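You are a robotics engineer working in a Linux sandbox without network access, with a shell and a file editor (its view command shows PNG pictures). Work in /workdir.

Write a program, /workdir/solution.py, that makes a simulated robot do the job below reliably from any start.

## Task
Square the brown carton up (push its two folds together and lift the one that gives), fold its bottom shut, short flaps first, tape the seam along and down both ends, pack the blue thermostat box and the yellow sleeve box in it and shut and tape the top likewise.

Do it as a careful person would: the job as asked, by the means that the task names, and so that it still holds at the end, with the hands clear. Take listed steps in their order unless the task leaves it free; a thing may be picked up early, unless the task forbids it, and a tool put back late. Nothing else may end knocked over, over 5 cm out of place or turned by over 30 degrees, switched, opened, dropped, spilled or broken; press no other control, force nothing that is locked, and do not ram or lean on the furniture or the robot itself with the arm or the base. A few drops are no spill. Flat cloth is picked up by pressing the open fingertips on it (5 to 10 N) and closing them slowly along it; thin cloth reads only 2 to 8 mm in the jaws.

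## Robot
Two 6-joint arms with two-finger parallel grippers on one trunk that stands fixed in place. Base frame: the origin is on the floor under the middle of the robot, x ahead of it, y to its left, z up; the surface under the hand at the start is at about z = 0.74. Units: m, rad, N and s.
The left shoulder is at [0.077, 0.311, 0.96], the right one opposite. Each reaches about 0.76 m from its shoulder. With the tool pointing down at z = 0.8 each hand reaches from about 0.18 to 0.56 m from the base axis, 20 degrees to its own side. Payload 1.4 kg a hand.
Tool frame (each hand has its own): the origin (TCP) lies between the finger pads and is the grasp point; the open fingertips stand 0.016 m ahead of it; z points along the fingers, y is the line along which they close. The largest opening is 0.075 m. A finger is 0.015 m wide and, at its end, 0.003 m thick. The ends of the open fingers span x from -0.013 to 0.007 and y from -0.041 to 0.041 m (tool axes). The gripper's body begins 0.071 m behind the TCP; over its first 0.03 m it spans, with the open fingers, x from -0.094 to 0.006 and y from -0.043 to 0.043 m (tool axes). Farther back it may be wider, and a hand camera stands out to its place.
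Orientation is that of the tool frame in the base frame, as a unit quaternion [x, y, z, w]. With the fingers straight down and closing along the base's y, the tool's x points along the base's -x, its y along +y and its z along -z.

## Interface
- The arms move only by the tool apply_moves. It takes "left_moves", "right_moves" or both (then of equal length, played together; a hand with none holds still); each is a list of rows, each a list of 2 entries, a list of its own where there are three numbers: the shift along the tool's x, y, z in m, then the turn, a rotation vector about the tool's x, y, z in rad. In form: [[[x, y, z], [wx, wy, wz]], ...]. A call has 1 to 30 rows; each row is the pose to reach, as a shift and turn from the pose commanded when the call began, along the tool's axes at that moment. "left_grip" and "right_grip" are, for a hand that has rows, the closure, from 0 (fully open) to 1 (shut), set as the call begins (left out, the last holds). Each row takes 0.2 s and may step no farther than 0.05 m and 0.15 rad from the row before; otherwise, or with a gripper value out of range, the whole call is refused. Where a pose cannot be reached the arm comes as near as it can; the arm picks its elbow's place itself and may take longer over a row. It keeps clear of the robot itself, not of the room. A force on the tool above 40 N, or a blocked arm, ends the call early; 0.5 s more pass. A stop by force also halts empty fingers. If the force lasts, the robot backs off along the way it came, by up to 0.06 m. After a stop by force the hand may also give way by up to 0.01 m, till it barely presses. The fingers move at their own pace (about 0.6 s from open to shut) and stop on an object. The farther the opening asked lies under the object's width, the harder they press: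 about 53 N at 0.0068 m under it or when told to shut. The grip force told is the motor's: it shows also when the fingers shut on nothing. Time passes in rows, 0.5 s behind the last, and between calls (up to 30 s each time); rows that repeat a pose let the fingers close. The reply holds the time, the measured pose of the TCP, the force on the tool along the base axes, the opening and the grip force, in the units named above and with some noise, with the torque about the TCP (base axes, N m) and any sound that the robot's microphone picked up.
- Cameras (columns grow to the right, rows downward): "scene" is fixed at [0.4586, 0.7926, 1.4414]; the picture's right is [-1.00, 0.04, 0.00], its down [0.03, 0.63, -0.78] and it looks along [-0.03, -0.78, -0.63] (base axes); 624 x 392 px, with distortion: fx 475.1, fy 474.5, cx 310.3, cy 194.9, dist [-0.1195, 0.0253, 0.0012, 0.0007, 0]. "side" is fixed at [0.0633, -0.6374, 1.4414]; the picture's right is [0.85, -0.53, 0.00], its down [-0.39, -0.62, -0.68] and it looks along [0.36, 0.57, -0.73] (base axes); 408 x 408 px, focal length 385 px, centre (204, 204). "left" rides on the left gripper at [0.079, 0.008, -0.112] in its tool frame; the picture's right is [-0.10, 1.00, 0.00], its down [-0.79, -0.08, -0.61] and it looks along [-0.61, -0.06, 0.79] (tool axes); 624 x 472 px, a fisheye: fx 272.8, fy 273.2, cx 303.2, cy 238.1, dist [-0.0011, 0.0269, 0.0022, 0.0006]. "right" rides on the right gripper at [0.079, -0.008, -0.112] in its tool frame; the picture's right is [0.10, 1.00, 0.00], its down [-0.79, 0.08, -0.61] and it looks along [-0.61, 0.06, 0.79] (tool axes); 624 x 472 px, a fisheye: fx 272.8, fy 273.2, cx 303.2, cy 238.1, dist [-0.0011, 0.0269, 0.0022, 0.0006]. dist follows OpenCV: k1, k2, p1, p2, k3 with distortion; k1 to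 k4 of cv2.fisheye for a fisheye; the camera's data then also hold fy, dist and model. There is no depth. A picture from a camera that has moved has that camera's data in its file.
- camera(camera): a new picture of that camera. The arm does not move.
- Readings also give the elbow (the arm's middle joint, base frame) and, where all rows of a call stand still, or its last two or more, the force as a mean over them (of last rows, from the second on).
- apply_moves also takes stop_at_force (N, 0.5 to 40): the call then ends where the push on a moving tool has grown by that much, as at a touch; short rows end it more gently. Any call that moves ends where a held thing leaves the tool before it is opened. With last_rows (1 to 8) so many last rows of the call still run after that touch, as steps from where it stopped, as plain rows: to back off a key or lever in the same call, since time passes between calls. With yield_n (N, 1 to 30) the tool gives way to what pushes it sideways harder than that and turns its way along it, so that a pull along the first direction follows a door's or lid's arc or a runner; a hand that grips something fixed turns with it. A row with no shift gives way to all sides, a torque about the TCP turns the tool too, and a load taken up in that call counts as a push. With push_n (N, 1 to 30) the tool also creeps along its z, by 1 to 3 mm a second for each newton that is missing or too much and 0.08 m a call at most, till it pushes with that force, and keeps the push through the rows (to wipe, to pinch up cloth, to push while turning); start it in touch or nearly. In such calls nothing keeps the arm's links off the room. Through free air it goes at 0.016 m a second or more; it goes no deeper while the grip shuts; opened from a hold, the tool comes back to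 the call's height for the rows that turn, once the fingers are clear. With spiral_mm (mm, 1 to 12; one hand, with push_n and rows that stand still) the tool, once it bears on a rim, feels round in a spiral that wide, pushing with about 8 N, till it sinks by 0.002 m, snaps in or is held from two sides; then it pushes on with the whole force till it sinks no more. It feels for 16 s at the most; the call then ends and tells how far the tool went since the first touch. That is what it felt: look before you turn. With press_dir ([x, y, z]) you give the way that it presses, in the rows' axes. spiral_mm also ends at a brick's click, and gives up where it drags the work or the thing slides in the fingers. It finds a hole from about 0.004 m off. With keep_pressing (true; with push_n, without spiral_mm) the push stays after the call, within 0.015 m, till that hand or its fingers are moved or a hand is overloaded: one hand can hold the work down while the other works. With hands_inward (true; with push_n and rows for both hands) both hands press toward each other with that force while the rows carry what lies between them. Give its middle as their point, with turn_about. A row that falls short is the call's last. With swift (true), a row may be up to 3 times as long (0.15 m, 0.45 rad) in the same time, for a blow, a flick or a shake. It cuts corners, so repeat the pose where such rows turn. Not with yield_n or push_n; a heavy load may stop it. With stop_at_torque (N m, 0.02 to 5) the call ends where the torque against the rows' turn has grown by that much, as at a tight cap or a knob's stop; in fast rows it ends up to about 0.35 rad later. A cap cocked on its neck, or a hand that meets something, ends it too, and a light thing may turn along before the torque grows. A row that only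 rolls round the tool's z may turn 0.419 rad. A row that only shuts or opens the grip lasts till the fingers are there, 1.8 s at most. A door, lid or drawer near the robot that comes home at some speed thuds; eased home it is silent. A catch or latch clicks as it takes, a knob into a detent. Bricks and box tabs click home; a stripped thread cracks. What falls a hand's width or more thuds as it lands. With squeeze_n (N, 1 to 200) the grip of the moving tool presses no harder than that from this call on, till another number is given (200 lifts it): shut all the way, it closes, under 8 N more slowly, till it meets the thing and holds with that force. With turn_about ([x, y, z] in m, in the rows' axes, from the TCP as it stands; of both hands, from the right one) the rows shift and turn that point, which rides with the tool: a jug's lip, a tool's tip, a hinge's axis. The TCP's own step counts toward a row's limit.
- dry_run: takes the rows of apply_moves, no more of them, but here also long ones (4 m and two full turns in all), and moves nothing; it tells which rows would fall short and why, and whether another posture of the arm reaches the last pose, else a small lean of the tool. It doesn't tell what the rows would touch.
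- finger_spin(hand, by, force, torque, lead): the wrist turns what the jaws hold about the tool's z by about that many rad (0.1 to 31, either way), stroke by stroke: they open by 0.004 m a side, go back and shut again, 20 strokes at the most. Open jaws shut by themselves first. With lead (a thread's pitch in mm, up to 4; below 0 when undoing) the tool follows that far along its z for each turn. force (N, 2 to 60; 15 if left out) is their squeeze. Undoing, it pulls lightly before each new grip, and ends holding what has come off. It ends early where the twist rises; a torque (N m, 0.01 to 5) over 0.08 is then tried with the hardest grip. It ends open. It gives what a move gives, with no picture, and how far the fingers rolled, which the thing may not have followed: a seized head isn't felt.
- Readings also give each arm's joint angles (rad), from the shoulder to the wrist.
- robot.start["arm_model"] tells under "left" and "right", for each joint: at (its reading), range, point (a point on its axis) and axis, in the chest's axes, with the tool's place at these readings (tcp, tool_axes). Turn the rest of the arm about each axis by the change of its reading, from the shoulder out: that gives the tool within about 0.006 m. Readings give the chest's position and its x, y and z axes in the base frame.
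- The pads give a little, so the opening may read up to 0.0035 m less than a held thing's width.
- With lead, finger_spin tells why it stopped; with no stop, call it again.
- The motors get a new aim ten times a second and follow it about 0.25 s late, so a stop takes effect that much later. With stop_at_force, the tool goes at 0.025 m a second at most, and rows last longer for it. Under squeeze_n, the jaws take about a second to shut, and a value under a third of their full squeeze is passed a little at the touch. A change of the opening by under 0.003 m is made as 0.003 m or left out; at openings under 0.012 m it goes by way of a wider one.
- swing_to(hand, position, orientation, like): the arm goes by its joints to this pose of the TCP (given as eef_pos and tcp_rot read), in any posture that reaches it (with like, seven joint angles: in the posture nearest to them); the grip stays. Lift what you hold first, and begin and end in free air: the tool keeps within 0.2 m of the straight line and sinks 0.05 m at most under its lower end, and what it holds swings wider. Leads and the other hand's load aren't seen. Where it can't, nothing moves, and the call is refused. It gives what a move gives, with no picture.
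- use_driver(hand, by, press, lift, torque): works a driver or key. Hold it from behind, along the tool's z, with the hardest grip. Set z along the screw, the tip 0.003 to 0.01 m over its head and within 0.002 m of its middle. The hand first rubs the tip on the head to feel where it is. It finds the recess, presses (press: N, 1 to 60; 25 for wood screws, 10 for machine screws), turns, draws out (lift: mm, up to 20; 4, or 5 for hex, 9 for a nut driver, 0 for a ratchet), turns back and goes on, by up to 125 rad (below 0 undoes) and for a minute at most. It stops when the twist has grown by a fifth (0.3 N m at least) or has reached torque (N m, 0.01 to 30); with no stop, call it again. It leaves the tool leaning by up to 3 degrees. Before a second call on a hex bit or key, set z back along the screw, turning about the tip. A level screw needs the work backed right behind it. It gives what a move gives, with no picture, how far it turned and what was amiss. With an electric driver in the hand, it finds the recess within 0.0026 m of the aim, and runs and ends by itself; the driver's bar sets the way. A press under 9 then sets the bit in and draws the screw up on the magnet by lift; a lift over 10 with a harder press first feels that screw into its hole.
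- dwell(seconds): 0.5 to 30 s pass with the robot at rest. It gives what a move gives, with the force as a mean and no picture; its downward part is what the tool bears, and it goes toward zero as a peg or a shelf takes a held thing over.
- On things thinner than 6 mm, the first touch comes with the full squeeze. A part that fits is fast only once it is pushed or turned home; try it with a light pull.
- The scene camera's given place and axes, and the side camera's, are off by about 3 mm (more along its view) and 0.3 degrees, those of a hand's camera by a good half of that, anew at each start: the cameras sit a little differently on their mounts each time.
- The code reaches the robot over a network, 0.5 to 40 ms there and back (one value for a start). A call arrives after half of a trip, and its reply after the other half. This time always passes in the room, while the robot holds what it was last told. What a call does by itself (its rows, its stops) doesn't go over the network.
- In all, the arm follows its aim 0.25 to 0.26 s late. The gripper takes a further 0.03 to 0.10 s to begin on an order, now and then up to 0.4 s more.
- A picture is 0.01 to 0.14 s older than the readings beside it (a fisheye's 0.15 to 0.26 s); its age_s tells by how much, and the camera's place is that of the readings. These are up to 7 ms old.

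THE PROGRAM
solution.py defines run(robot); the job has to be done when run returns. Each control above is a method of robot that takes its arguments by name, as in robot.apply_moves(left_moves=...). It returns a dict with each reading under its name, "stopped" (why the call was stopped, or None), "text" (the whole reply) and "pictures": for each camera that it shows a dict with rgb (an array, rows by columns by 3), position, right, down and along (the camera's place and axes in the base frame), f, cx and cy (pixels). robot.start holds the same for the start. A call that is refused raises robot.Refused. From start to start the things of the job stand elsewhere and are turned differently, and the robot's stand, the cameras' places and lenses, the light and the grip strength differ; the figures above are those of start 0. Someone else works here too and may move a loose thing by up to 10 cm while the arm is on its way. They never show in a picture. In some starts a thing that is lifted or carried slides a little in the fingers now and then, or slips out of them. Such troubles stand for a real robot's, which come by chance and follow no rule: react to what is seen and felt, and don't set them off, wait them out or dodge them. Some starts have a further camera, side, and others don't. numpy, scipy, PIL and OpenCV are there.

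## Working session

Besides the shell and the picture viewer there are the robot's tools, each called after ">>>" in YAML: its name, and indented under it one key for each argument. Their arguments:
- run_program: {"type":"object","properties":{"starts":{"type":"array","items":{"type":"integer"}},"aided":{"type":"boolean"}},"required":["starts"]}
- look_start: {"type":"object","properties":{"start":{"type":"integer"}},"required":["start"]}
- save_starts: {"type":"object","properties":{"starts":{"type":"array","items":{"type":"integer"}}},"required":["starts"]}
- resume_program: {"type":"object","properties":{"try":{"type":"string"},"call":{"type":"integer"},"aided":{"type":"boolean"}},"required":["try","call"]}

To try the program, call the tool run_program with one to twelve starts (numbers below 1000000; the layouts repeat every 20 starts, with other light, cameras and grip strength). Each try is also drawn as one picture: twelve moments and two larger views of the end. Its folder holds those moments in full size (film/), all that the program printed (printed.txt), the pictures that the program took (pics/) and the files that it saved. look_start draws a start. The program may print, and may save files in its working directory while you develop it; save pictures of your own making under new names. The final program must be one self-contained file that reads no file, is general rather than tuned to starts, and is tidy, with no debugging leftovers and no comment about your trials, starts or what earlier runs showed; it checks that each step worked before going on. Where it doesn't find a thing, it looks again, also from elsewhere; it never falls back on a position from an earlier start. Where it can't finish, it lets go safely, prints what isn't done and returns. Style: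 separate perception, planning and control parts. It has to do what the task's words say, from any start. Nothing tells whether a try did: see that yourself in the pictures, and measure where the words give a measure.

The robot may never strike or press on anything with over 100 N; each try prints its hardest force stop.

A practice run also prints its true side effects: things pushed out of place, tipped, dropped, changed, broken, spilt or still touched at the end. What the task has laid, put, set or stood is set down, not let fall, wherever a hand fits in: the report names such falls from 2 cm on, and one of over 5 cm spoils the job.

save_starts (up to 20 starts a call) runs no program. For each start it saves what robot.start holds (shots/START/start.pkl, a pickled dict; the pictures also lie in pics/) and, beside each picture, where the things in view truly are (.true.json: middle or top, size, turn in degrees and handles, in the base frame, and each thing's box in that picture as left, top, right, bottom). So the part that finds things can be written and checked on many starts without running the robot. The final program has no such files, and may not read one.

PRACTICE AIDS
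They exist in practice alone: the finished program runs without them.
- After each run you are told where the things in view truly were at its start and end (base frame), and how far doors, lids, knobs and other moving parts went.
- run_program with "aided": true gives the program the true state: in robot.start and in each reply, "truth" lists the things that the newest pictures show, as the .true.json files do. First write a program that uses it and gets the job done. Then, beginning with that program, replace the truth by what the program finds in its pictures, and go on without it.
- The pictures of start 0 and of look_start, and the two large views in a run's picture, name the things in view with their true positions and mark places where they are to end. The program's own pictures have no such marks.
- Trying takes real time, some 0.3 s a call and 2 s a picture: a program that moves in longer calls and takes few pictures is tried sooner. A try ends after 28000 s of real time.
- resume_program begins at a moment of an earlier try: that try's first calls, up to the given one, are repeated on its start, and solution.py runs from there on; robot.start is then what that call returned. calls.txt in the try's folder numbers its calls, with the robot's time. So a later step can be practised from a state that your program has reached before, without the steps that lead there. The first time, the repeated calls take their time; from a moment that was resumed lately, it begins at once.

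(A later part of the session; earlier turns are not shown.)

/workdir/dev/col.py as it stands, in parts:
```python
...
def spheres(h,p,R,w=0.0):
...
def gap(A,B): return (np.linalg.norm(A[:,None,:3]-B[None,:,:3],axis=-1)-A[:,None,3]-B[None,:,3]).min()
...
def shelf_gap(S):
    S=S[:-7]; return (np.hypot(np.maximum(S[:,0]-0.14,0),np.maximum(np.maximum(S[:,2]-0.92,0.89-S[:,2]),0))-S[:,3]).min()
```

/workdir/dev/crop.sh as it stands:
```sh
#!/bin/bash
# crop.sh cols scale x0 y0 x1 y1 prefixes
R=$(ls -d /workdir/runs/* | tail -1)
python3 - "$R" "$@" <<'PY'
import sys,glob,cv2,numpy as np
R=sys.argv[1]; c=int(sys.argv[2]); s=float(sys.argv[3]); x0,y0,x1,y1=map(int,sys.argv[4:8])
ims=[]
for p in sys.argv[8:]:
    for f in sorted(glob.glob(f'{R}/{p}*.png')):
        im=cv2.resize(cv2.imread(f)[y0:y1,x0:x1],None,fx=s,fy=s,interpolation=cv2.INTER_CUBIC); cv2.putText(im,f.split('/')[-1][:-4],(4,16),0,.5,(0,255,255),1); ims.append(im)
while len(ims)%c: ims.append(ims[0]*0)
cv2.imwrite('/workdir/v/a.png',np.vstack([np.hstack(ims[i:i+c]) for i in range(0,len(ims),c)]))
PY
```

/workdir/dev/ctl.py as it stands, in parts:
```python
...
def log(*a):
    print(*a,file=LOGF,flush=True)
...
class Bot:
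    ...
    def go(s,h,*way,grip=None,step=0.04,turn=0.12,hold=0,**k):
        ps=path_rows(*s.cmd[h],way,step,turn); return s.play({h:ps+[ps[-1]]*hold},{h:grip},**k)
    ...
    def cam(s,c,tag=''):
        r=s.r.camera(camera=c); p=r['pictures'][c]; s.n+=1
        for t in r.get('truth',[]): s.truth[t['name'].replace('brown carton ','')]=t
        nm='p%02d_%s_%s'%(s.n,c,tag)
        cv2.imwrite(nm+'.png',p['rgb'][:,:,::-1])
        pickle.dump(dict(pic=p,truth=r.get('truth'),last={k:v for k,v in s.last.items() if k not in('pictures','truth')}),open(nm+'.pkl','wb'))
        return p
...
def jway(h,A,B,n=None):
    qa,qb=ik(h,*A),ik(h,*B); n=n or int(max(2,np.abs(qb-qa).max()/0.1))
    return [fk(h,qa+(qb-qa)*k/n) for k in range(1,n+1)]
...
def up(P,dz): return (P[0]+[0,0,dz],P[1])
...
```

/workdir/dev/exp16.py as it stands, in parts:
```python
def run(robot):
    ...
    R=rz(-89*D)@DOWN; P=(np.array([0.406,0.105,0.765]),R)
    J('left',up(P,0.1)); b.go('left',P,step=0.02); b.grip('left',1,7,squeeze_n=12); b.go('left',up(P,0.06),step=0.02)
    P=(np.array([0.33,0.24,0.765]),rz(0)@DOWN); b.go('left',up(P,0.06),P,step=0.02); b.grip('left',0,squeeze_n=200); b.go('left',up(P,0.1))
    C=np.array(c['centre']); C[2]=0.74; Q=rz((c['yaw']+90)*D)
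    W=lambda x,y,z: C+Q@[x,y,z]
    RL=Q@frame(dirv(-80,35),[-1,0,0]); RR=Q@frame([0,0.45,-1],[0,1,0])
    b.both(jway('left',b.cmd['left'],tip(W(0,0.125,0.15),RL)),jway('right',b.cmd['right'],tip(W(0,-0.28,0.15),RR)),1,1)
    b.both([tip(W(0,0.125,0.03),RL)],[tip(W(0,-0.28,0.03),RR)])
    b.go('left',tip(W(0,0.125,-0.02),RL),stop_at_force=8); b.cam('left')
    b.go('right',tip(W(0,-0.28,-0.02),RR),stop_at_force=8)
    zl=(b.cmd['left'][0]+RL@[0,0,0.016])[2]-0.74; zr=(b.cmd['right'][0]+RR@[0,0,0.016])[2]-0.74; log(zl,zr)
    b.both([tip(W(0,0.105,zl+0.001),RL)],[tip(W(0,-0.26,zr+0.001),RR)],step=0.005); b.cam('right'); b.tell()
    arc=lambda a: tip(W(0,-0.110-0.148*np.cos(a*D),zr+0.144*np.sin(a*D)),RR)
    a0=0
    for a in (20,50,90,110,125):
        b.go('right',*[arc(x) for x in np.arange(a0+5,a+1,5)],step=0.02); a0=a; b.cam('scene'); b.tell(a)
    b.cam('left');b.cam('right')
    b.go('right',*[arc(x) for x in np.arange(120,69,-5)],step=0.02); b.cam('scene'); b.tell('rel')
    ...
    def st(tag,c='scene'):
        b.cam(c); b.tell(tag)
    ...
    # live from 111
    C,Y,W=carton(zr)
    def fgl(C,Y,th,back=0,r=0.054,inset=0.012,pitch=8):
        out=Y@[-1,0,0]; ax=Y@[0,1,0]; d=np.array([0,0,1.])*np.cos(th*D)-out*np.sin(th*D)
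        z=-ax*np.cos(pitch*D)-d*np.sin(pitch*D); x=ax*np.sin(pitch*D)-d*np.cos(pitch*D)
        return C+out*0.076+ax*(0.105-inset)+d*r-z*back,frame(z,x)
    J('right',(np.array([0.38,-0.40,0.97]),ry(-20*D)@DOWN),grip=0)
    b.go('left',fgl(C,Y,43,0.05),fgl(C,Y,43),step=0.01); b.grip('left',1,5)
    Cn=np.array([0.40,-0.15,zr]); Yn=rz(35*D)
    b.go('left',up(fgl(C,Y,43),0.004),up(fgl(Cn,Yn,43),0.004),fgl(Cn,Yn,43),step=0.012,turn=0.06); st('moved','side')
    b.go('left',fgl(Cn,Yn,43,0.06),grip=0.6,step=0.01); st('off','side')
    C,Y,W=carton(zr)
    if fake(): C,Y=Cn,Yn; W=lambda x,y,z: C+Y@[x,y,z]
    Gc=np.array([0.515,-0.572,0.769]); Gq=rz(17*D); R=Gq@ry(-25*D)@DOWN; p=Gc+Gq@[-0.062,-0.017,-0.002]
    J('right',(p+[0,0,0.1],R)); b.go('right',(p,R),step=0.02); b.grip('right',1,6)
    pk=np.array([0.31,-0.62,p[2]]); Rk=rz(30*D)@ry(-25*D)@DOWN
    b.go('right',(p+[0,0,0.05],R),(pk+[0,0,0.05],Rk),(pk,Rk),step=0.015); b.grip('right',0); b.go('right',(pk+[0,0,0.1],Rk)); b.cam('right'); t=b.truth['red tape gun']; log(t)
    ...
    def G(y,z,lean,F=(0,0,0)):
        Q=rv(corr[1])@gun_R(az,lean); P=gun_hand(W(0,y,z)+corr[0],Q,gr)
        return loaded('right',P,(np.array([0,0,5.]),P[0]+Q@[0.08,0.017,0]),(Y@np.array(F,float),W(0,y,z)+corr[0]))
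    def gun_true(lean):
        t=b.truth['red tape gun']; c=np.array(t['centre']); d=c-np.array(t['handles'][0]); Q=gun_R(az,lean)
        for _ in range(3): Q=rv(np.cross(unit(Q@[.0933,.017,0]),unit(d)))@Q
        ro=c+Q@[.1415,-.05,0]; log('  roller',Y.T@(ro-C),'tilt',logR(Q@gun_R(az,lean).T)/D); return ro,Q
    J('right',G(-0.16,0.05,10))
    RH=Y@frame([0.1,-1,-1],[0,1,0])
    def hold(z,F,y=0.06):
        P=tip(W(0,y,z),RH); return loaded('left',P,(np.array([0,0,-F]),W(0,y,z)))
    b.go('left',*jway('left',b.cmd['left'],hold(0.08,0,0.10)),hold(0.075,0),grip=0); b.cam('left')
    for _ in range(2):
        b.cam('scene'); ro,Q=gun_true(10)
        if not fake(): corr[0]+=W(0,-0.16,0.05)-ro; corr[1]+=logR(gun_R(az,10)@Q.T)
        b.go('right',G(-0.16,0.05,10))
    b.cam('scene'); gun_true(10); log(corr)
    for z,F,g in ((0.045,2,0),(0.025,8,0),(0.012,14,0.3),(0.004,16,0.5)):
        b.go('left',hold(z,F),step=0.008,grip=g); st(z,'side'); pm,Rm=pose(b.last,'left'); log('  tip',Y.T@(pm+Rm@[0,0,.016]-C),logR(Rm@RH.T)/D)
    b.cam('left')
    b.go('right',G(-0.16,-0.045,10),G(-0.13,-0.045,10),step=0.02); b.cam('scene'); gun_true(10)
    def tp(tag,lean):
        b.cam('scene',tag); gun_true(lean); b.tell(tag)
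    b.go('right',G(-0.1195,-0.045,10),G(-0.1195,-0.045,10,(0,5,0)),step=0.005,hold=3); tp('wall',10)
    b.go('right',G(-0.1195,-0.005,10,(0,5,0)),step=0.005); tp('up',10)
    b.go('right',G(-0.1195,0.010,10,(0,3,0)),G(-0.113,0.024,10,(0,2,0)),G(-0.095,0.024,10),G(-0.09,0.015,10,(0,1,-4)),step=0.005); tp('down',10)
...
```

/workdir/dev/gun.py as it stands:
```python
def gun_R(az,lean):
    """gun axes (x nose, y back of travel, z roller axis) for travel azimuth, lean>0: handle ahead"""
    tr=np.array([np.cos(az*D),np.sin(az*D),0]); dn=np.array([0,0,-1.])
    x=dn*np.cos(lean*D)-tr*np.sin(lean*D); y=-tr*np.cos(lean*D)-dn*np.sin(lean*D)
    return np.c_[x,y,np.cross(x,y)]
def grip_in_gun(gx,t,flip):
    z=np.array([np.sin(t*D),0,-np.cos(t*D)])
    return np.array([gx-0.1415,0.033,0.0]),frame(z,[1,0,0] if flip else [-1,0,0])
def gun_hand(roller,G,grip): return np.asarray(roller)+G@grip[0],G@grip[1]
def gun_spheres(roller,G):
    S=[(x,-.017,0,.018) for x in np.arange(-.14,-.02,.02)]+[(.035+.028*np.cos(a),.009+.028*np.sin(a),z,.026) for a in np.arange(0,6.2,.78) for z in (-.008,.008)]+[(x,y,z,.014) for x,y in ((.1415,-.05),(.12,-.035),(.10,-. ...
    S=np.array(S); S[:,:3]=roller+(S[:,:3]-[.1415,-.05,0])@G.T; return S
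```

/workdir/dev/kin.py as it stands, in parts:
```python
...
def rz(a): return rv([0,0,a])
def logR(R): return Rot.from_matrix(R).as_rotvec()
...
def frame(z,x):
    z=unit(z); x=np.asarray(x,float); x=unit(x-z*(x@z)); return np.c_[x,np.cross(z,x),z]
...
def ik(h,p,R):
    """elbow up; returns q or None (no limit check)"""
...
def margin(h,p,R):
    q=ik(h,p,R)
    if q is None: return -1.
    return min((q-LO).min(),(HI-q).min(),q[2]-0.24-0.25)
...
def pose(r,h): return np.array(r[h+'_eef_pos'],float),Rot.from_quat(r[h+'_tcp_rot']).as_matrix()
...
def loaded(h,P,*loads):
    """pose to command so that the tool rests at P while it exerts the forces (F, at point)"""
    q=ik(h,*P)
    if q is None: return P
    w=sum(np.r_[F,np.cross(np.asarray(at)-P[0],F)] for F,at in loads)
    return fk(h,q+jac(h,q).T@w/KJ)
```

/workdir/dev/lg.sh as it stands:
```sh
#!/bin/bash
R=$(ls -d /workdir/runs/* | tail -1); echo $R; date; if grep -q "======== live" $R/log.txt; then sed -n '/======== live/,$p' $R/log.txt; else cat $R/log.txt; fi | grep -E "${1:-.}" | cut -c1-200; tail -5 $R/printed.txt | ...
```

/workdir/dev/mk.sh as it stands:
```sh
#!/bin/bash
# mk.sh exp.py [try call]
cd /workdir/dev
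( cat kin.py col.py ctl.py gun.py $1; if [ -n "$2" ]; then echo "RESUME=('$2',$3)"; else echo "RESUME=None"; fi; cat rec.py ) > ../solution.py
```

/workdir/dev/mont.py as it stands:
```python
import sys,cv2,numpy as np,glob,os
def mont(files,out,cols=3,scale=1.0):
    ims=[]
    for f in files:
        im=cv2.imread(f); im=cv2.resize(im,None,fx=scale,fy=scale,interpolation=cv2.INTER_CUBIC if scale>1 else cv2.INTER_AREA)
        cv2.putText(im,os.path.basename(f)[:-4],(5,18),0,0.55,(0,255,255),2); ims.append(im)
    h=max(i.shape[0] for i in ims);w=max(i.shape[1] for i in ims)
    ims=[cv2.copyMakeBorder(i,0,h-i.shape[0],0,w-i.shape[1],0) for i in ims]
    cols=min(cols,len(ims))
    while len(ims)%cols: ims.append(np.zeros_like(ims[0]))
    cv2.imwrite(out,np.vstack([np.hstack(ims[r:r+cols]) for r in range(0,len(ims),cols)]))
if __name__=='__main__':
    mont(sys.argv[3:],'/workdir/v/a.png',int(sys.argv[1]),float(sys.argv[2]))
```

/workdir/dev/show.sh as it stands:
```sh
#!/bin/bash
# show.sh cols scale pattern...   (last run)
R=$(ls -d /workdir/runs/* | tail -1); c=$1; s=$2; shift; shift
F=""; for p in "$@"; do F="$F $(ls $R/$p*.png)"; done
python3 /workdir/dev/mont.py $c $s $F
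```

View /workdir/v/a.png

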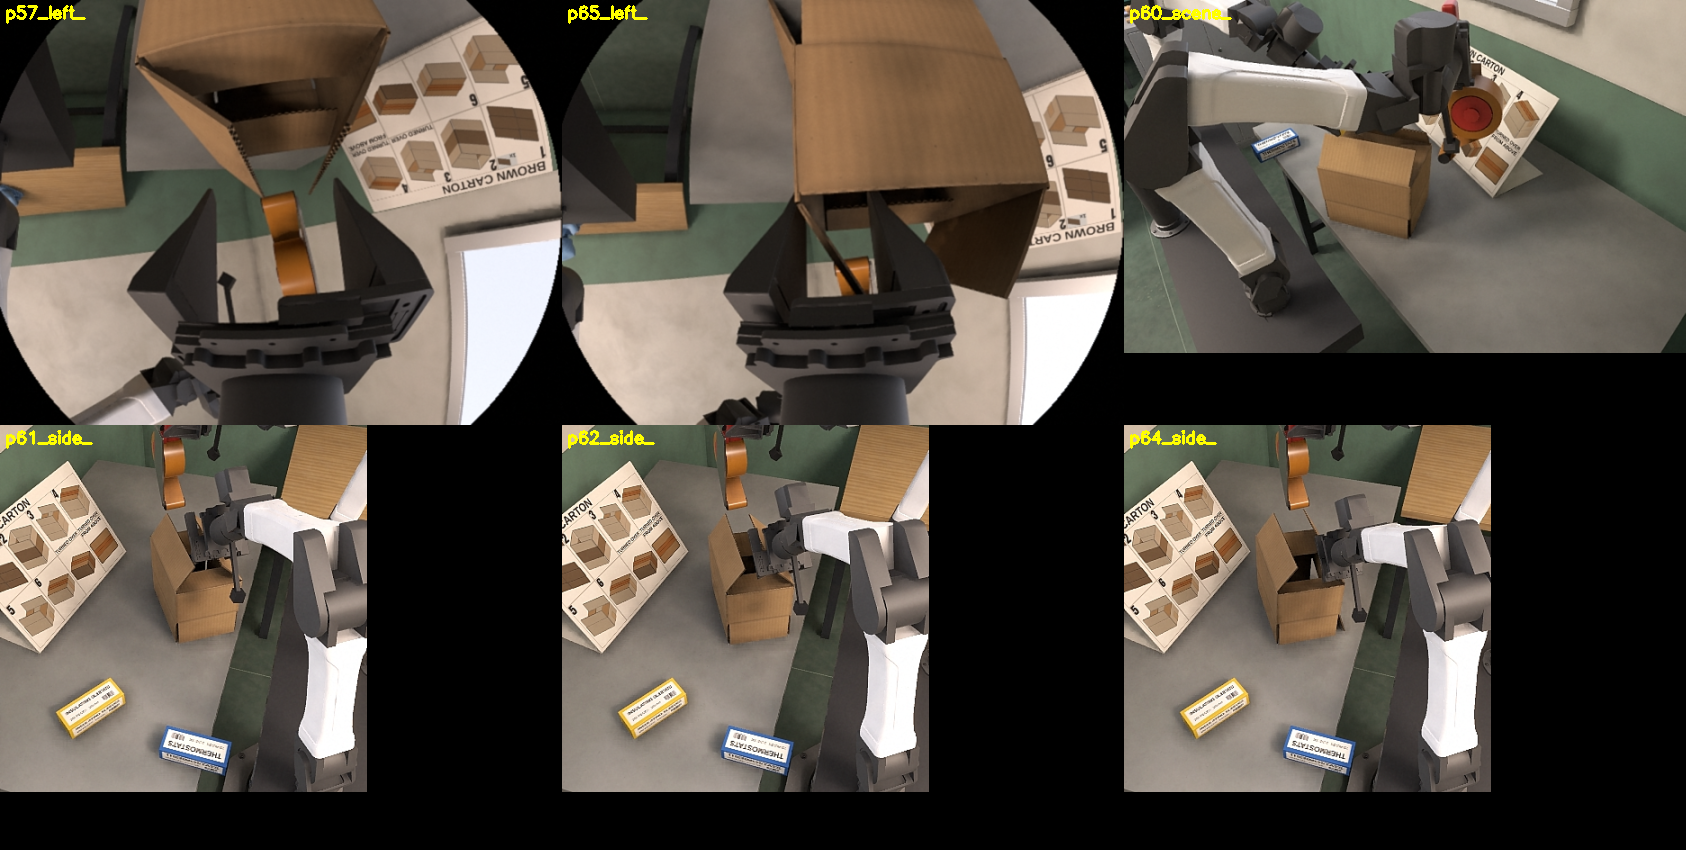

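```bash
cd /workdir/dev
cat kin.py col.py gun.py > /tmp/lib.py; cat >> /tmp/lib.py <<'E'
def dirv(az,el): return np.array([np.cos(az*D)*np.cos(el*D),np.sin(az*D)*np.cos(el*D),-np.sin(el*D)])
def tip(P,R): return (np.asarray(P,float)-R@[0.0,0,0.016],R)
E
cat > /tmp/s1.py <<'E'
exec(open('/tmp/lib.py').read())
import itertools
res=[]
for xc,yc,yaw in itertools.product((.36,.39,.42),(-.02,-.06,-.10,-.14,-.18),(10,20,30,40,50)):
  Y=rz(yaw*D); az=90+yaw
  for t in (0,20):
    gr=grip_in_gun(-0.062,t,True)
    ph1=[(-.14,-.05,10),(-.12,.015,10),(-.05,.015,0),(-0.0,.015,-10)]; ph2=[(.05,.015,15),(.095,.015,42),(.12,0,42),(.12,-.05,42),(.16,-.06,42)]
    S={}; mr=9; sh=9
    for zr in (.9165,.841):
        C=np.array([xc,yc,zr])
        for k,ph in enumerate((ph1,ph2)):
            S[zr,k]=[]
            for y,z,l in ph:
                Q=gun_R(az,l); ro=C+Y@[0,y,z]; P=gun_hand(ro,Q,gr); mr=min(mr,margin('right',*P))
                s=np.vstack([gun_spheres(ro,Q),spheres('right',*P,0.022)[::-1][:40]]); S[zr,k].append(s); sh=min(sh,shelf_gap(spheres('right',*P,0.022)))
    if mr<0.08: continue
    bh=(-9,);bk=(-9,)
    for a in (-140,-125,-110,-95,-80):
        rel=a-yaw  # direction in carton frame
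        if abs(np.cos(rel*D))>0.7:
            R=frame(dirv(a,50),[0,0,1]); g=9;m=9
            for zr in (.9165,.841):
                C=np.array([xc,yc,zr]); d=dirv(rel,0); T=np.array([0,.06,0])+d*.045/abs(d[0])
                for z in (0,.06):
                    P=tip(C+Y@(T+[0,0,z]),R); m=min(m,margin('left',*P))
                P=tip(C+Y@T,R); s=spheres('left',*P); g=min(g,min(gap(s,x) for x in S[zr,0]))
            sc=min(g/0.03,m/0.1)
            if sc>bh[0]: bh=(sc,a,round(g,3),round(m,2))
        for el,xx in ((50,[0,0,1]),(25,[0,0,-1]),(28,'l'),(28,'r')):
          for ky in (.03,.06):
            z=dirv(a,el); R=frame(z,xx if not isinstance(xx,str) else np.cross([0,0,1],z)*(1 if xx=='l' else -1)); g=9;m=9
            for zr in (.9165,.841):
                C=np.array([xc,yc,zr]); P=tip(C+Y@[.055,ky,0],R); m=min(m,margin('left',*P)); s=spheres('left',*P); g=min(g,min(gap(s,x) for x in S[zr,1]))
            sc=min(g/0.03,m/0.1)
            if sc>bk[0]: bk=(sc,a,el,xx,ky,round(g,3),round(m,2))
    res.append((round(min(bh[0],bk[0]),2),xc,yc,yaw,t,round(mr,2),round(sh,3),bh[1:],bk[1:]))
for r in sorted(res,key=lambda r:-r[0])[:25]: print(*[x if not isinstance(x,tuple) else ' '.join(map(str,x))+' |' for x in r])
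E
time python3 /tmp/s1.py
```

```text
0.83 0.36 -0.1 40 0 0.26 -0.015 -125 0.025 0.36 | -125 25 [0, 0, -1] 0.06 0.025 0.08 |
0.83 0.36 -0.1 40 20 0.43 -0.007 -125 0.025 0.36 | -125 25 [0, 0, -1] 0.06 0.025 0.08 |
0.83 0.36 -0.14 40 0 0.19 -0.015 -125 0.025 0.29 | -125 25 [0, 0, -1] 0.06 0.025 0.21 |
0.83 0.36 -0.14 40 20 0.42 -0.007 -125 0.025 0.29 | -125 25 [0, 0, -1] 0.06 0.025 0.21 |
0.83 0.36 -0.18 40 0 0.13 -0.015 -125 0.025 0.21 | -125 25 [0, 0, -1] 0.06 0.025 0.31 |
0.83 0.36 -0.18 40 20 0.41 -0.007 -125 0.025 0.21 | -125 25 [0, 0, -1] 0.06 0.025 0.31 |
0.82 0.36 -0.02 50 0 0.3 -0.015 -125 0.027 0.32 | -110 25 [0, 0, -1] 0.06 0.025 0.35 |
0.82 0.36 -0.02 50 20 0.53 -0.007 -125 0.027 0.32 | -110 25 [0, 0, -1] 0.06 0.025 0.35 |
0.82 0.36 -0.06 50 0 0.23 -0.015 -125 0.027 0.36 | -110 25 [0, 0, -1] 0.06 0.025 0.4 |
0.82 0.36 -0.06 50 20 0.52 -0.007 -125 0.027 0.36 | -110 25 [0, 0, -1] 0.06 0.025 0.4 |
0.82 0.36 -0.1 50 0 0.16 -0.015 -125 0.027 0.35 | -110 25 [0, 0, -1] 0.06 0.025 0.42 |
0.82 0.36 -0.1 50 20 0.5 -0.007 -125 0.027 0.35 | -110 25 [0, 0, -1] 0.06 0.025 0.42 |
0.82 0.36 -0.14 50 0 0.11 -0.015 -125 0.027 0.26 | -110 25 [0, 0, -1] 0.06 0.025 0.45 |
0.82 0.36 -0.14 50 20 0.43 -0.007 -125 0.027 0.26 | -110 25 [0, 0, -1] 0.06 0.025 0.45 |
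0.82 0.36 -0.18 50 20 0.31 -0.007 -125 0.027 0.19 | -110 25 [0, 0, -1] 0.06 0.025 0.49 |
0.82 0.39 -0.02 50 0 0.3 -0.008 -125 0.027 0.23 | -110 25 [0, 0, -1] 0.06 0.025 0.3 |
0.82 0.39 -0.02 50 20 0.6 -0.007 -125 0.027 0.23 | -110 25 [0, 0, -1] 0.06 0.025 0.3 |
0.82 0.39 -0.06 50 0 0.23 -0.008 -125 0.027 0.27 | -110 25 [0, 0, -1] 0.06 0.025 0.4 |
0.82 0.39 -0.06 50 20 0.59 -0.007 -125 0.027 0.27 | -110 25 [0, 0, -1] 0.06 0.025 0.4 |
0.82 0.39 -0.1 50 0 0.16 -0.008 -125 0.027 0.28 | -110 25 [0, 0, -1] 0.06 0.025 0.41 |
0.82 0.39 -0.1 50 20 0.56 -0.007 -125 0.027 0.28 | -110 25 [0, 0, -1] 0.06 0.025 0.41 |
0.82 0.39 -0.14 50 0 0.11 -0.008 -125 0.027 0.25 | -110 25 [0, 0, -1] 0.06 0.025 0.44 |
0.82 0.39 -0.14 50 20 0.42 -0.007 -125 0.027 0.25 | -110 25 [0, 0, -1] 0.06 0.025 0.44 |
0.82 0.39 -0.18 50 20 0.28 -0.007 -125 0.027 0.17 | -110 25 [0, 0, -1] 0.06 0.025 0.47 |
0.82 0.42 -0.06 50 0 0.23 0.004 -125 0.027 0.15 | -110 25 [0, 0, -1] 0.06 0.025 0.4 |
real	0m10.837s
user	0m10.838s
sys	0m0.071s
```

```bash
cd /workdir/dev; sed -i 's/(.36,.39,.42),(-.02,-.06,-.10,-.14,-.18),(10,20,30,40,50)/(.38,.40,.42,.44),(-.06,-.09,-.12,-.15,-.18),(15,20,25,30,35,40)/; s/(.16,-.06,42)/(.15,-.02,42)/; s/min(bh\[0\],bk\[0\]),2/min(bh[0],bk[0],sh\/0.025,mr\/.15),2/; s/(-140,-125,-110,-95,-80)/(-140,-130,-120,-110,-100,-90)/' /tmp/s1.py; python3 /tmp/s1.py
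```

```text
0.8 0.4 -0.09 40 0 0.28 0.021 -130 0.027 0.08 | -110 25 [0, 0, -1] 0.06 0.024 0.41 |
0.77 0.4 -0.06 40 0 0.33 0.021 -130 0.027 0.09 | -100 25 [0, 0, -1] 0.06 0.023 0.43 |
0.74 0.4 -0.12 40 0 0.23 0.021 -120 0.022 0.29 | -120 25 [0, 0, -1] 0.06 0.025 0.17 |
0.74 0.4 -0.15 40 0 0.2 0.021 -120 0.022 0.22 | -120 25 [0, 0, -1] 0.06 0.025 0.26 |
0.74 0.4 -0.18 40 0 0.18 0.021 -120 0.022 0.17 | -120 25 [0, 0, -1] 0.06 0.025 0.33 |
0.74 0.42 -0.06 40 0 0.33 0.034 -120 0.022 0.25 | -100 25 [0, 0, -1] 0.06 0.023 0.43 |
0.74 0.42 -0.06 40 20 0.58 0.034 -120 0.022 0.25 | -100 25 [0, 0, -1] 0.06 0.023 0.43 |
0.74 0.42 -0.09 40 0 0.28 0.034 -120 0.022 0.25 | -110 25 [0, 0, -1] 0.06 0.024 0.4 |
0.74 0.42 -0.09 40 20 0.59 0.034 -120 0.022 0.25 | -110 25 [0, 0, -1] 0.06 0.024 0.4 |
0.74 0.42 -0.12 40 0 0.24 0.034 -120 0.022 0.24 | -110 25 [0, 0, -1] 0.06 0.024 0.41 |
0.74 0.42 -0.12 40 20 0.59 0.034 -120 0.022 0.24 | -110 25 [0, 0, -1] 0.06 0.024 0.41 |
0.74 0.42 -0.15 40 0 0.2 0.034 -120 0.022 0.2 | -120 25 [0, 0, -1] 0.06 0.025 0.09 |
0.74 0.42 -0.15 40 20 0.6 0.034 -120 0.022 0.2 | -120 25 [0, 0, -1] 0.06 0.025 0.09 |
0.74 0.44 -0.09 40 0 0.29 0.04 -120 0.022 0.16 | -100 25 [0, 0, -1] 0.06 0.023 0.45 |
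0.74 0.44 -0.09 40 20 0.63 0.051 -120 0.022 0.16 | -100 25 [0, 0, -1] 0.06 0.023 0.45 |
0.74 0.44 -0.12 40 0 0.25 0.04 -120 0.022 0.13 | -110 25 [0, 0, -1] 0.06 0.024 0.41 |
0.74 0.44 -0.12 40 20 0.65 0.051 -120 0.022 0.13 | -110 25 [0, 0, -1] 0.06 0.024 0.41 |
0.69 0.38 -0.15 30 0 0.26 0.02 -130 0.022 0.08 | -110 25 [0, 0, -1] 0.06 0.021 0.44 |
0.64 0.4 -0.12 35 0 0.27 0.028 -120 0.019 0.3 | -110 25 [0, 0, -1] 0.06 0.024 0.42 |
0.64 0.4 -0.12 35 20 0.5 0.022 -120 0.019 0.3 | -110 25 [0, 0, -1] 0.06 0.024 0.42 |
0.64 0.4 -0.15 35 0 0.23 0.028 -120 0.019 0.23 | -120 25 [0, 0, -1] 0.06 0.024 0.21 |
0.64 0.4 -0.15 35 20 0.5 0.022 -120 0.019 0.23 | -120 25 [0, 0, -1] 0.06 0.024 0.21 |
0.64 0.4 -0.18 35 0 0.2 0.028 -120 0.019 0.18 | -120 25 [0, 0, -1] 0.06 0.024 0.27 |
0.64 0.4 -0.18 35 20 0.51 0.022 -120 0.019 0.18 | -120 25 [0, 0, -1] 0.06 0.024 0.27 |
0.64 0.42 -0.12 35 0 0.28 0.04 -120 0.019 0.23 | -100 28 r 0.06 0.02 0.5 |
```

```bash
cd /workdir/dev; cat > /tmp/s2.py <<'E'
exec(open('/tmp/lib.py').read())
xc,yc,yaw=.41,-.11,35; Y=rz(yaw*D); az=90+yaw; gr=grip_in_gun(-0.062,0,True)
ph2=[(.05,.015,15),(.095,.015,42),(.12,0,42),(.12,-.05,42),(.15,-.02,42)]
for a in (-130,-120,-110,-100):
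  for el,xx in ((50,[0,0,1]),(45,[0,0,1]),(25,[0,0,-1]),(28,'l'),(28,'r')):
    z=dirv(a,el); R=frame(z,xx if not isinstance(xx,str) else np.cross([0,0,1],z)*(1 if xx=='l' else -1)); G=[];m=9
    for zr in (.9165,.841):
        C=np.array([xc,yc,zr]); P=tip(C+Y@[.05,.065,0],R); m=min(m,margin('left',*P)); s=spheres('left',*P); g=[]
        for y,zz,l in ph2:
            Q=gun_R(az,l); ro=C+Y@[0,y,zz]; Pr=gun_hand(ro,Q,gr); g.append(gap(s,np.vstack([gun_spheres(ro,Q),spheres('right',*Pr,0.022)])))
        G.append(g)
    print(a,el,xx,round(m,2),np.round(np.min(G,0),3),np.round(ik('left',*P)/D))
E
python3 /tmp/s2.py
```

```text
-130 50 [0, 0, 1] -0.17 [0.017 0.022 0.024 0.026 0.006] [25. 68. 44. 80. 52. 71.]
-130 45 [0, 0, 1] -0.26 [0.018 0.022 0.033 0.027 0.014] [24. 71. 40. 84. 47. 68.]
-130 25 [0, 0, -1] -1.0 [0.021 0.024 0.04  0.023 0.021] [  26.   80.   19.  108.   29. -121.]
-130 28 l -0.49 [0.018 0.019 0.028 0.032 0.016] [ 23.  64.  59.  86.  33. 146.]Traceback (most recent call last):
  File "/tmp/s2.py", line 12, in <module>
    print(a,el,xx,round(m,2),np.round(np.min(G,0),3),np.round(ik('left',*P)/D))
                                                              ~~~~~~~~~~~~~^~
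TypeError: unsupported operand type(s) for /: 'NoneType' and 'float'
```

```bash
cd /workdir/dev; sed -i "s/,np.round(ik('left',\*P)\/D))/)/; s/(-130,-120,-110,-100)/(-120,-110,-100,-90)/" /tmp/s2.py; python3 /tmp/s2.py
```

```text
-120 50 [0, 0, 1] 0.22 [0.018 0.021 0.028 0.029 0.009]
-120 45 [0, 0, 1] 0.22 [0.018 0.021 0.032 0.031 0.014]
-120 25 [0, 0, -1] 0.07 [0.022 0.022 0.026 0.024 0.008]
-120 28 l -0.82 [0.019 0.014 0.02  0.024 0.018]
-120 28 r -1.0 [0.019 0.023 0.041 0.029 0.026]
-110 50 [0, 0, 1] 0.38 [0.017 0.02  0.028 0.039 0.018]
-110 45 [0, 0, 1] 0.4 [0.018 0.02  0.033 0.041 0.02 ]
-110 25 [0, 0, -1] 0.41 [0.022 0.02  0.028 0.03  0.017]
-110 28 l -0.94 [0.019 0.008 0.01  0.012 0.02 ]
-110 28 r 0.46 [0.019 0.022 0.033 0.032 0.017]
-100 50 [0, 0, 1] 0.15 [0.017 0.018 0.026 0.033 0.02 ]
-100 45 [0, 0, 1] 0.15 [0.017 0.019 0.031 0.035 0.023]
-100 25 [0, 0, -1] 0.48 [0.021 0.018 0.023 0.024 0.016]
-100 28 l -0.55 [ 0.019  0.002 -0.001 -0.002  0.001]
-100 28 r 0.5 [0.018 0.021 0.037 0.031 0.024]
-90 50 [0, 0, 1] -0.09 [0.016 0.015 0.02  0.021 0.015]
-90 45 [0, 0, 1] -0.1 [0.016 0.015 0.025 0.024 0.017]
-90 25 [0, 0, -1] 0.6 [0.02  0.01  0.011 0.012 0.007]
-90 28 l -0.23 [ 0.019 -0.004 -0.014 -0.018 -0.017]
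-90 28 r 0.58 [0.018 0.02  0.027 0.01  0.006]
```

```bash
cd /workdir/dev; python3 - <<'E'
s=open('exp16.py').read()
s=s.replace("Cn=np.array([0.40,-0.15,zr])","Cn=np.array([0.415,-0.11,zr])")
a=s.index("    RH=Y@frame([0.1"); b=s.index("    for _ in range(2):\n        b.cam('scene')")
s=s[:a]+'''    RH=frame(dirv(-115,47),[0,0,1])
    def bar(s): return np.array([-.013,0,.016])+s*np.array([-.681,0,-.732])
    def hold(z,F,x=0,y=0.06,s=0.05):
        P=(W(x,y,z)-RH@bar(s),RH); return loaded('left',P,(np.array([0,0,-F]),W(x,y,z)))
    b.go('left',up(b.cmd['left'],0.08)); b.go('left',*jway('left',b.cmd['left'],hold(0.09,0)),hold(0.075,0),grip=1); b.cam('left')
'''+s[b:]
a=s.index("    for z,F,g in ((0.045"); b=s.index("    b.cam('left')\n    b.go('right',G(-0.16,-0.045")
s=s[:a]+'''    for z,F in ((0.05,2),(0.035,6),(0.02,10),(0.004,14)):
        b.go('left',hold(z,F),step=0.008); st(z,'side'); pm,Rm=pose(b.last,'left'); log('  tip',Y.T@(pm+Rm@bar(.05)-C),logR(Rm@RH.T)/D)
    b.cam('left'); b.cam('scene')
'''
open('exp17.py','w').write(s)
E
./mk.sh exp17.py 026_start19 111; python3 mock.py 19 | sed -n '/live/,$p' | grep -v -E "roller|tip"
```

```text
======== live from call 111
carton [ 0.3845 -0.06    0.9165] 1.3384429210237379
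{'name': 'red tape gun', 'centre': [0.515, -0.572, 0.769], 'size': [0.307, 0.125, 0.058], 'yaw': 17.0, 'tilt': 0, 'foot_top_z': [0.74, 0.798], 'handles': [[0.431, -0.616, 0.769]]}
[array([0., 0., 0.]), array([0., 0., 0.])]
```

>>> resume_program:
  try: "026_start19"
  call: 111
  aided: true

```text
start 19: the program ran to its end; ended at 270 s after 42 calls; force stops 0; side effects: tape gun is still touched; carton back bottom is still touched; carton front bottom is still touched; picture: runs/034_start19/film.png
truly, at the start (base frame, m): brown carton middle [0.4, -0.152, 0.742], turned -87.0 degrees; blue thermostat box middle [0.406, 0.105, 0.76], turned -89.0 degrees; brown carton inside top [0.356, -0.154, 0.818], turned -87.0 degrees; yellow sleeve box middle [0.52, 0.207, 0.76], turned -124.0 degrees; brown carton left bottom flap middle [0.314, -0.127, 0.748], turned to 0.0 degrees (shut 90.0, open 0.0); brown carton front bottom flap middle [0.312, -0.157, 0.742], turned to 0.0 degrees (shut 90.0, open 0.0); brown carton left wall middle [0.399, -0.122, 0.748], turned to 2.0 degrees (shut 90.0, open 0.0); brown carton back bottom flap middle [0.32, -0.306, 0.751], turned to 0.0 degrees (shut 90.0, open 0.0); brown carton left top flap middle [0.484, -0.118, 0.748], turned to 0.0 degrees (shut 90.0, open 0.0); brown carton back wall middle [0.408, -0.302, 0.751], turned to 178.0 degrees (shut 90.0, open 0.0); brown carton front top flap middle [0.489, -0.147, 0.742], turned to 0.0 degrees (shut 90.0, open 0.0); brown carton right bottom flap middle [0.325, -0.336, 0.744], turned to -0.0 degrees (shut 90.0, open 0.0); brown carton right wall middle [0.41, -0.332, 0.744], turned to 2.0 degrees (shut 90.0, open 0.0); brown carton back top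 flap middle [0.497, -0.297, 0.751], turned to 0.0 degrees (shut 90.0, open 0.0)
truly, at the end (base frame, m): brown carton middle [0.338, -0.159, 0.866], turned -54.0 degrees; blue thermostat box middle [0.28, 0.238, 0.76], turned 1.0 degrees; brown carton inside top [0.4, -0.114, 0.911], turned -54.0 degrees; yellow sleeve box middle [0.52, 0.207, 0.76], turned -124.0 degrees; brown carton front bottom flap middle [0.368, -0.137, 0.924], turned to 79.0 degrees (shut 90.0, open 0.0); brown carton left bottom flap middle [0.36, -0.061, 0.905], turned to 101.7 degrees (shut 90.0, open 0.0); red tape gun middle [0.514, -0.263, 1.113], turned -53.0 degrees; brown carton back bottom flap middle [0.435, -0.097, 0.917], turned to 90.7 degrees (shut 90.0, open 0.0); brown carton left wall middle [0.34, -0.03, 0.866], turned to 87.4 degrees (shut 90.0, open 0.0); brown carton right bottom flap middle [0.444, -0.173, 0.905], turned to 102.1 degrees (shut 90.0, open 0.0); brown carton back wall middle [0.466, -0.075, 0.866], turned to 92.6 degrees (shut 90.0, open 0.0); brown carton right wall middle [0.464, -0.204, 0.866], turned to 87.4 degrees (shut 90.0, open 0.0); brown carton front top flap middle [0.34, -0.157, 0.778], turned to 4.2 degrees (shut 90.0, open 0.0); brown carton left top flap middle [0.339, -0.03, 0.781], turned to -1.0 degrees (shut 90.0, open 0.0); brown carton back top flap middle [0.465, -0.075, 0.778], turned to 1.5 degrees (shut 90.0, open 0.0); brown carton right top flap middle [0.464, -0.204, 0.781], turned to 0.6 degrees (shut 90.0, open 0.0)
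truly, parts that move: brown carton left bottom flap turns from 90 (shut) to 0 (open) degrees: 0 at the start, 0 to 101.8 on the way, 101.7 at the end; brown carton front bottom flap turns from 90 (shut) to 0 (open) degrees: 0 at the start, 0 to 79.6 on the way, 79 at the end; brown carton left wall turns from 90 (shut) to 0 (open) degrees: 2 at the start, 2 to 87.4 on the way, 87.4 at the end; brown carton back bottom flap turns from 90 (shut) to 0 (open) degrees: 0 at the start, 0 to 90.7 on the way, 90.7 at the end; brown carton left top flap turns from 90 (shut) to 0 (open) degrees: 0 at the start, -1 to 0 on the way, -1 at the end; brown carton back wall turns from 90 (shut) to 0 (open) degrees: 178 at the start, 92.6 to 178 on the way, 92.6 at the end; brown carton front top flap turns from 90 (shut) to 0 (open) degrees: 0 at the start, 0 to 5.8 on the way, 4.2 at the end; brown carton right bottom flap turns from 90 (shut) to 0 (open) degrees: -0 at the start, -0 to 102.2 on the way, 102.1 at the end
```

```bash
cd /workdir/dev; ./lg.sh '^#|roller|TEXT|tip|LOW|carton' | cut -c1-170; ./show.sh 3 0.9 p57 p65 p66 p61 p62 p64
```

```text
/workdir/runs/034_start19
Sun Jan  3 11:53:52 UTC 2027
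carton [ 0.3845 -0.06    0.9165] 1.3384429210237379
# [117] moved carton [0.342, -0.154, 0.869] -55.0 91 | bbf=37 btf=1 bw=93 fbf=42 ftf=1 lbf=102 ltf=-1 lw=87 rbf=102 rtf=1 rw=87
# [119] off carton [0.342, -0.156, 0.866] -54.0 90 | bbf=37 btf=1 bw=93 fbf=42 ftf=1 lbf=102 ltf=-1 lw=87 rbf=102 rtf=1 rw=87
carton [ 0.4065 -0.1135  0.9165] 35.84974322198512
  roller [-0.0102 -0.1661  0.0624] tilt [-3.7237  2.8826 -1.6734]
  roller [ 0.0017 -0.1616  0.0483] tilt [-0.1564 -0.3905  0.0833]
  roller [ 0.0009 -0.161   0.0483] tilt [-0.1564 -0.3905  0.0833]
# [145] 0.05 carton [0.342, -0.156, 0.866] -54.0 90 | bbf=49 btf=0 bw=93 fbf=44 ftf=1 lbf=102 ltf=-1 lw=87 rbf=102 rtf=1 rw=87
  tip [0.0008 0.0603 0.0501] [1.0059 1.1415 0.34  ]
# [147] 0.035 carton [0.336, -0.16, 0.866] -54.0 90 | bbf=62 btf=0 bw=93 fbf=64 ftf=6 lbf=102 ltf=-1 lw=87 rbf=102 rtf=1 rw=87
  tip [0.0016 0.0599 0.028 ] [1.5962 1.9207 0.579 ]
# [149] 0.02 carton [0.338, -0.159, 0.866] -54.0 90 | bbf=90 btf=2 bw=93 fbf=80 ftf=4 lbf=102 ltf=-1 lw=87 rbf=102 rtf=1 rw=87
  tip [0.0006 0.0608 0.006 ] [2.2233 1.7641 0.7753]
# [151] 0.004 carton [0.338, -0.159, 0.866] -54.0 90 | bbf=91 btf=2 bw=93 fbf=79 ftf=4 lbf=102 ltf=-1 lw=87 rbf=102 rtf=1 rw=87
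  tip [-0.0005  0.0632 -0.0034] [1.8247 2.1162 0.7456]
```

View /workdir/v/a.png

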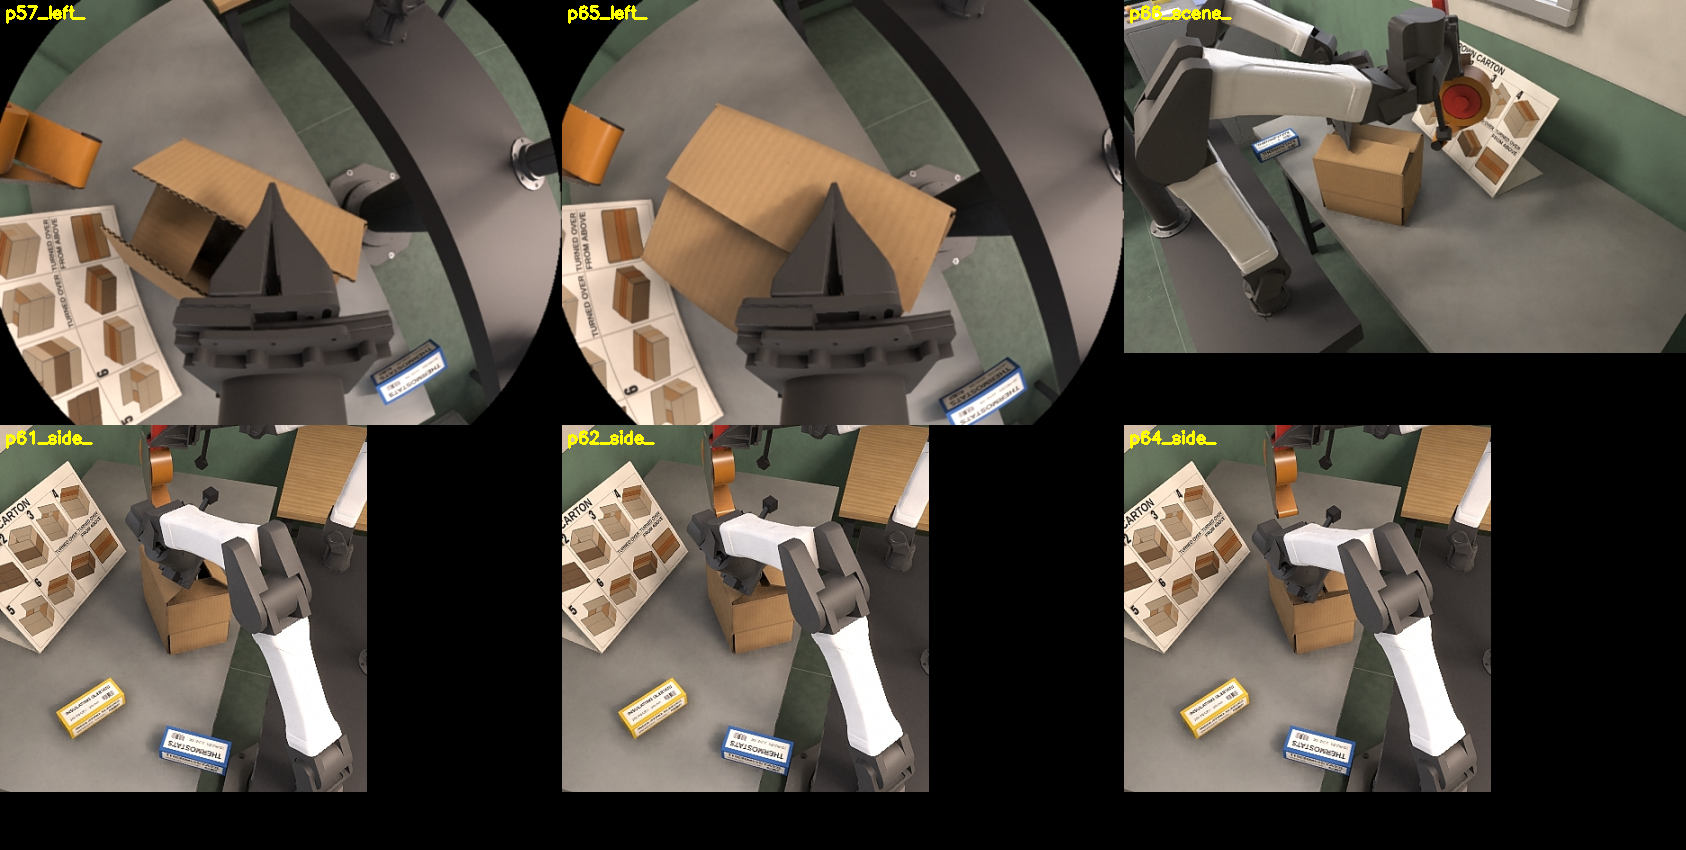

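```bash
cd /workdir/dev; cp exp17.py exp18.py; cat >> exp18.py <<'E'
    # live from 153
    for el in (52,57,62):
        RH=frame(dirv(-115,el),[0,0,1])
        b.go('left',hold(0.004,14),step=0.008,turn=0.04); st(el,'side'); pm,Rm=pose(b.last,'left'); log('  tip',Y.T@(pm+Rm@bar(.05)-C),logR(Rm@RH.T)/D); b.cam('scene')
E
./mk.sh exp18.py 034_start19 153; python3 mock.py 19 | sed -n '/live/,$p' | grep -v -E "roller|tip"
```

```text
======== live from call 153
```

>>> resume_program:
  try: "034_start19"
  call: 153
  aided: true

```text
start 19: the program ran to its end; ended at 274 s after 9 calls; force stops 0; side effects: carton front bottom is still touched; tape gun is still touched; carton back bottom is still touched; picture: runs/035_start19/film.png
truly, at the start (base frame, m): brown carton middle [0.4, -0.152, 0.742], turned -87.0 degrees; blue thermostat box middle [0.406, 0.105, 0.76], turned -89.0 degrees; brown carton inside top [0.356, -0.154, 0.818], turned -87.0 degrees; yellow sleeve box middle [0.52, 0.207, 0.76], turned -124.0 degrees; brown carton left bottom flap middle [0.314, -0.127, 0.748], turned to 0.0 degrees (shut 90.0, open 0.0); brown carton front bottom flap middle [0.312, -0.157, 0.742], turned to 0.0 degrees (shut 90.0, open 0.0); brown carton left wall middle [0.399, -0.122, 0.748], turned to 2.0 degrees (shut 90.0, open 0.0); brown carton back bottom flap middle [0.32, -0.306, 0.751], turned to 0.0 degrees (shut 90.0, open 0.0); brown carton left top flap middle [0.484, -0.118, 0.748], turned to 0.0 degrees (shut 90.0, open 0.0); brown carton back wall middle [0.408, -0.302, 0.751], turned to 178.0 degrees (shut 90.0, open 0.0); brown carton front top flap middle [0.489, -0.147, 0.742], turned to 0.0 degrees (shut 90.0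, open 0.0); brown carton right bottom flap middle [0.325, -0.336, 0.744], turned to -0.0 degrees (shut 90.0, open 0.0); brown carton right wall middle [0.41, -0.332, 0.744], turned to 2.0 degrees (shut 90.0, open 0.0); brown carton back top flap middle [0.497, -0.297, 0.751], turned to 0.0 degrees (shut 90.0, open 0.0)
truly, at the end (base frame, m): brown carton middle [0.325, -0.168, 0.864], turned -54.0 degrees; blue thermostat box middle [0.28, 0.238, 0.76], turned 1.0 degrees; brown carton inside top [0.386, -0.124, 0.91], turned -54.0 degrees; yellow sleeve box middle [0.52, 0.207, 0.76], turned -124.0 degrees; brown carton front bottom flap middle [0.355, -0.147, 0.915], turned to 90.6 degrees (shut 90.0, open 0.0); brown carton left bottom flap middle [0.347, -0.071, 0.904], turned to 101.7 degrees (shut 90.0, open 0.0); red tape gun middle [0.515, -0.263, 1.113], turned -53.0 degrees; brown carton back bottom flap middle [0.422, -0.107, 0.921], turned to 83.4 degrees (shut 90.0, open 0.0); brown carton left wall middle [0.327, -0.039, 0.865], turned to 87.3 degrees (shut 90.0, open 0.0); brown carton right bottom flap middle [0.43, -0.182, 0.904], turned to 102.1 degrees (shut 90.0, open 0.0); brown carton back wall middle [0.453, -0.084, 0.866], turned to 92.7 degrees (shut 90.0, open 0.0); brown carton front top flap middle [0.334, -0.162, 0.777], turned to 15.0 degrees (shut 90.0, open 0.0); brown carton right wall middle [0.451, -0.213, 0.865], turned to 87.3 degrees (shut 90.0, open 0.0); brown carton left top flap middle [0.327, -0.038, 0.78], turned to -1.0 degrees (shut 90.0, open 0.0); brown carton back top flap middle [0.457, -0.081, 0.778], turned to -5.4 degrees (shut 90.0, open 0.0); brown carton right top flap middle [0.452, -0.212, 0.78], turned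 to 0.6 degrees (shut 90.0, open 0.0)
truly, parts that move: brown carton left bottom flap turns from 90 (shut) to 0 (open) degrees: 0 at the start, 0 to 101.8 on the way, 101.7 at the end; brown carton front bottom flap turns from 90 (shut) to 0 (open) degrees: 0 at the start, 0 to 90.6 on the way, 90.6 at the end; brown carton left wall turns from 90 (shut) to 0 (open) degrees: 2 at the start, 2 to 87.4 on the way, 87.3 at the end; brown carton back bottom flap turns from 90 (shut) to 0 (open) degrees: 0 at the start, 0 to 90.7 on the way, 83.4 at the end; brown carton left top flap turns from 90 (shut) to 0 (open) degrees: 0 at the start, -1 to 0 on the way, -1 at the end; brown carton back wall turns from 90 (shut) to 0 (open) degrees: 178 at the start, 92.6 to 178 on the way, 92.7 at the end; brown carton front top flap turns from 90 (shut) to 0 (open) degrees: 0 at the start, 0 to 15 on the way, 15 at the end; brown carton right bottom flap turns from 90 (shut) to 0 (open) degrees: -0 at the start, -0 to 102.2 on the way, 102.1 at the end
```

```bash
cd /workdir/dev; ./lg.sh '^#|roller|TEXT|tip|LOW|carton' | cut -c1-170; ./crop.sh 2 3 180 80 400 230 p66 p68 p70 p72
```

```text
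/workdir/runs/035_start19
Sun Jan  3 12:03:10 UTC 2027
# [155] 52 carton [0.337, -0.16, 0.866] -54.0 90 | bbf=91 btf=1 bw=93 fbf=83 ftf=5 lbf=102 ltf=-1 lw=87 rbf=102 rtf=1 rw=87
  tip [-0.0024  0.0631 -0.0058] [0.3829 3.3745 0.7587]
# [158] 57 carton [0.333, -0.162, 0.866] -54.0 90 | bbf=90 btf=-2 bw=93 fbf=91 ftf=8 lbf=102 ltf=-1 lw=87 rbf=102 rtf=1 rw=87
  tip [-0.0067  0.0629 -0.0053] [-0.9159  5.1639  0.6243]
# [161] 62 carton [0.325, -0.168, 0.864] -54.0 89 | bbf=83 btf=-5 bw=93 fbf=91 ftf=15 lbf=102 ltf=-1 lw=87 rbf=102 rtf=1 rw=87
  tip [-0.0163  0.0618 -0.0014] [-3.156   7.6248  0.266 ]
```

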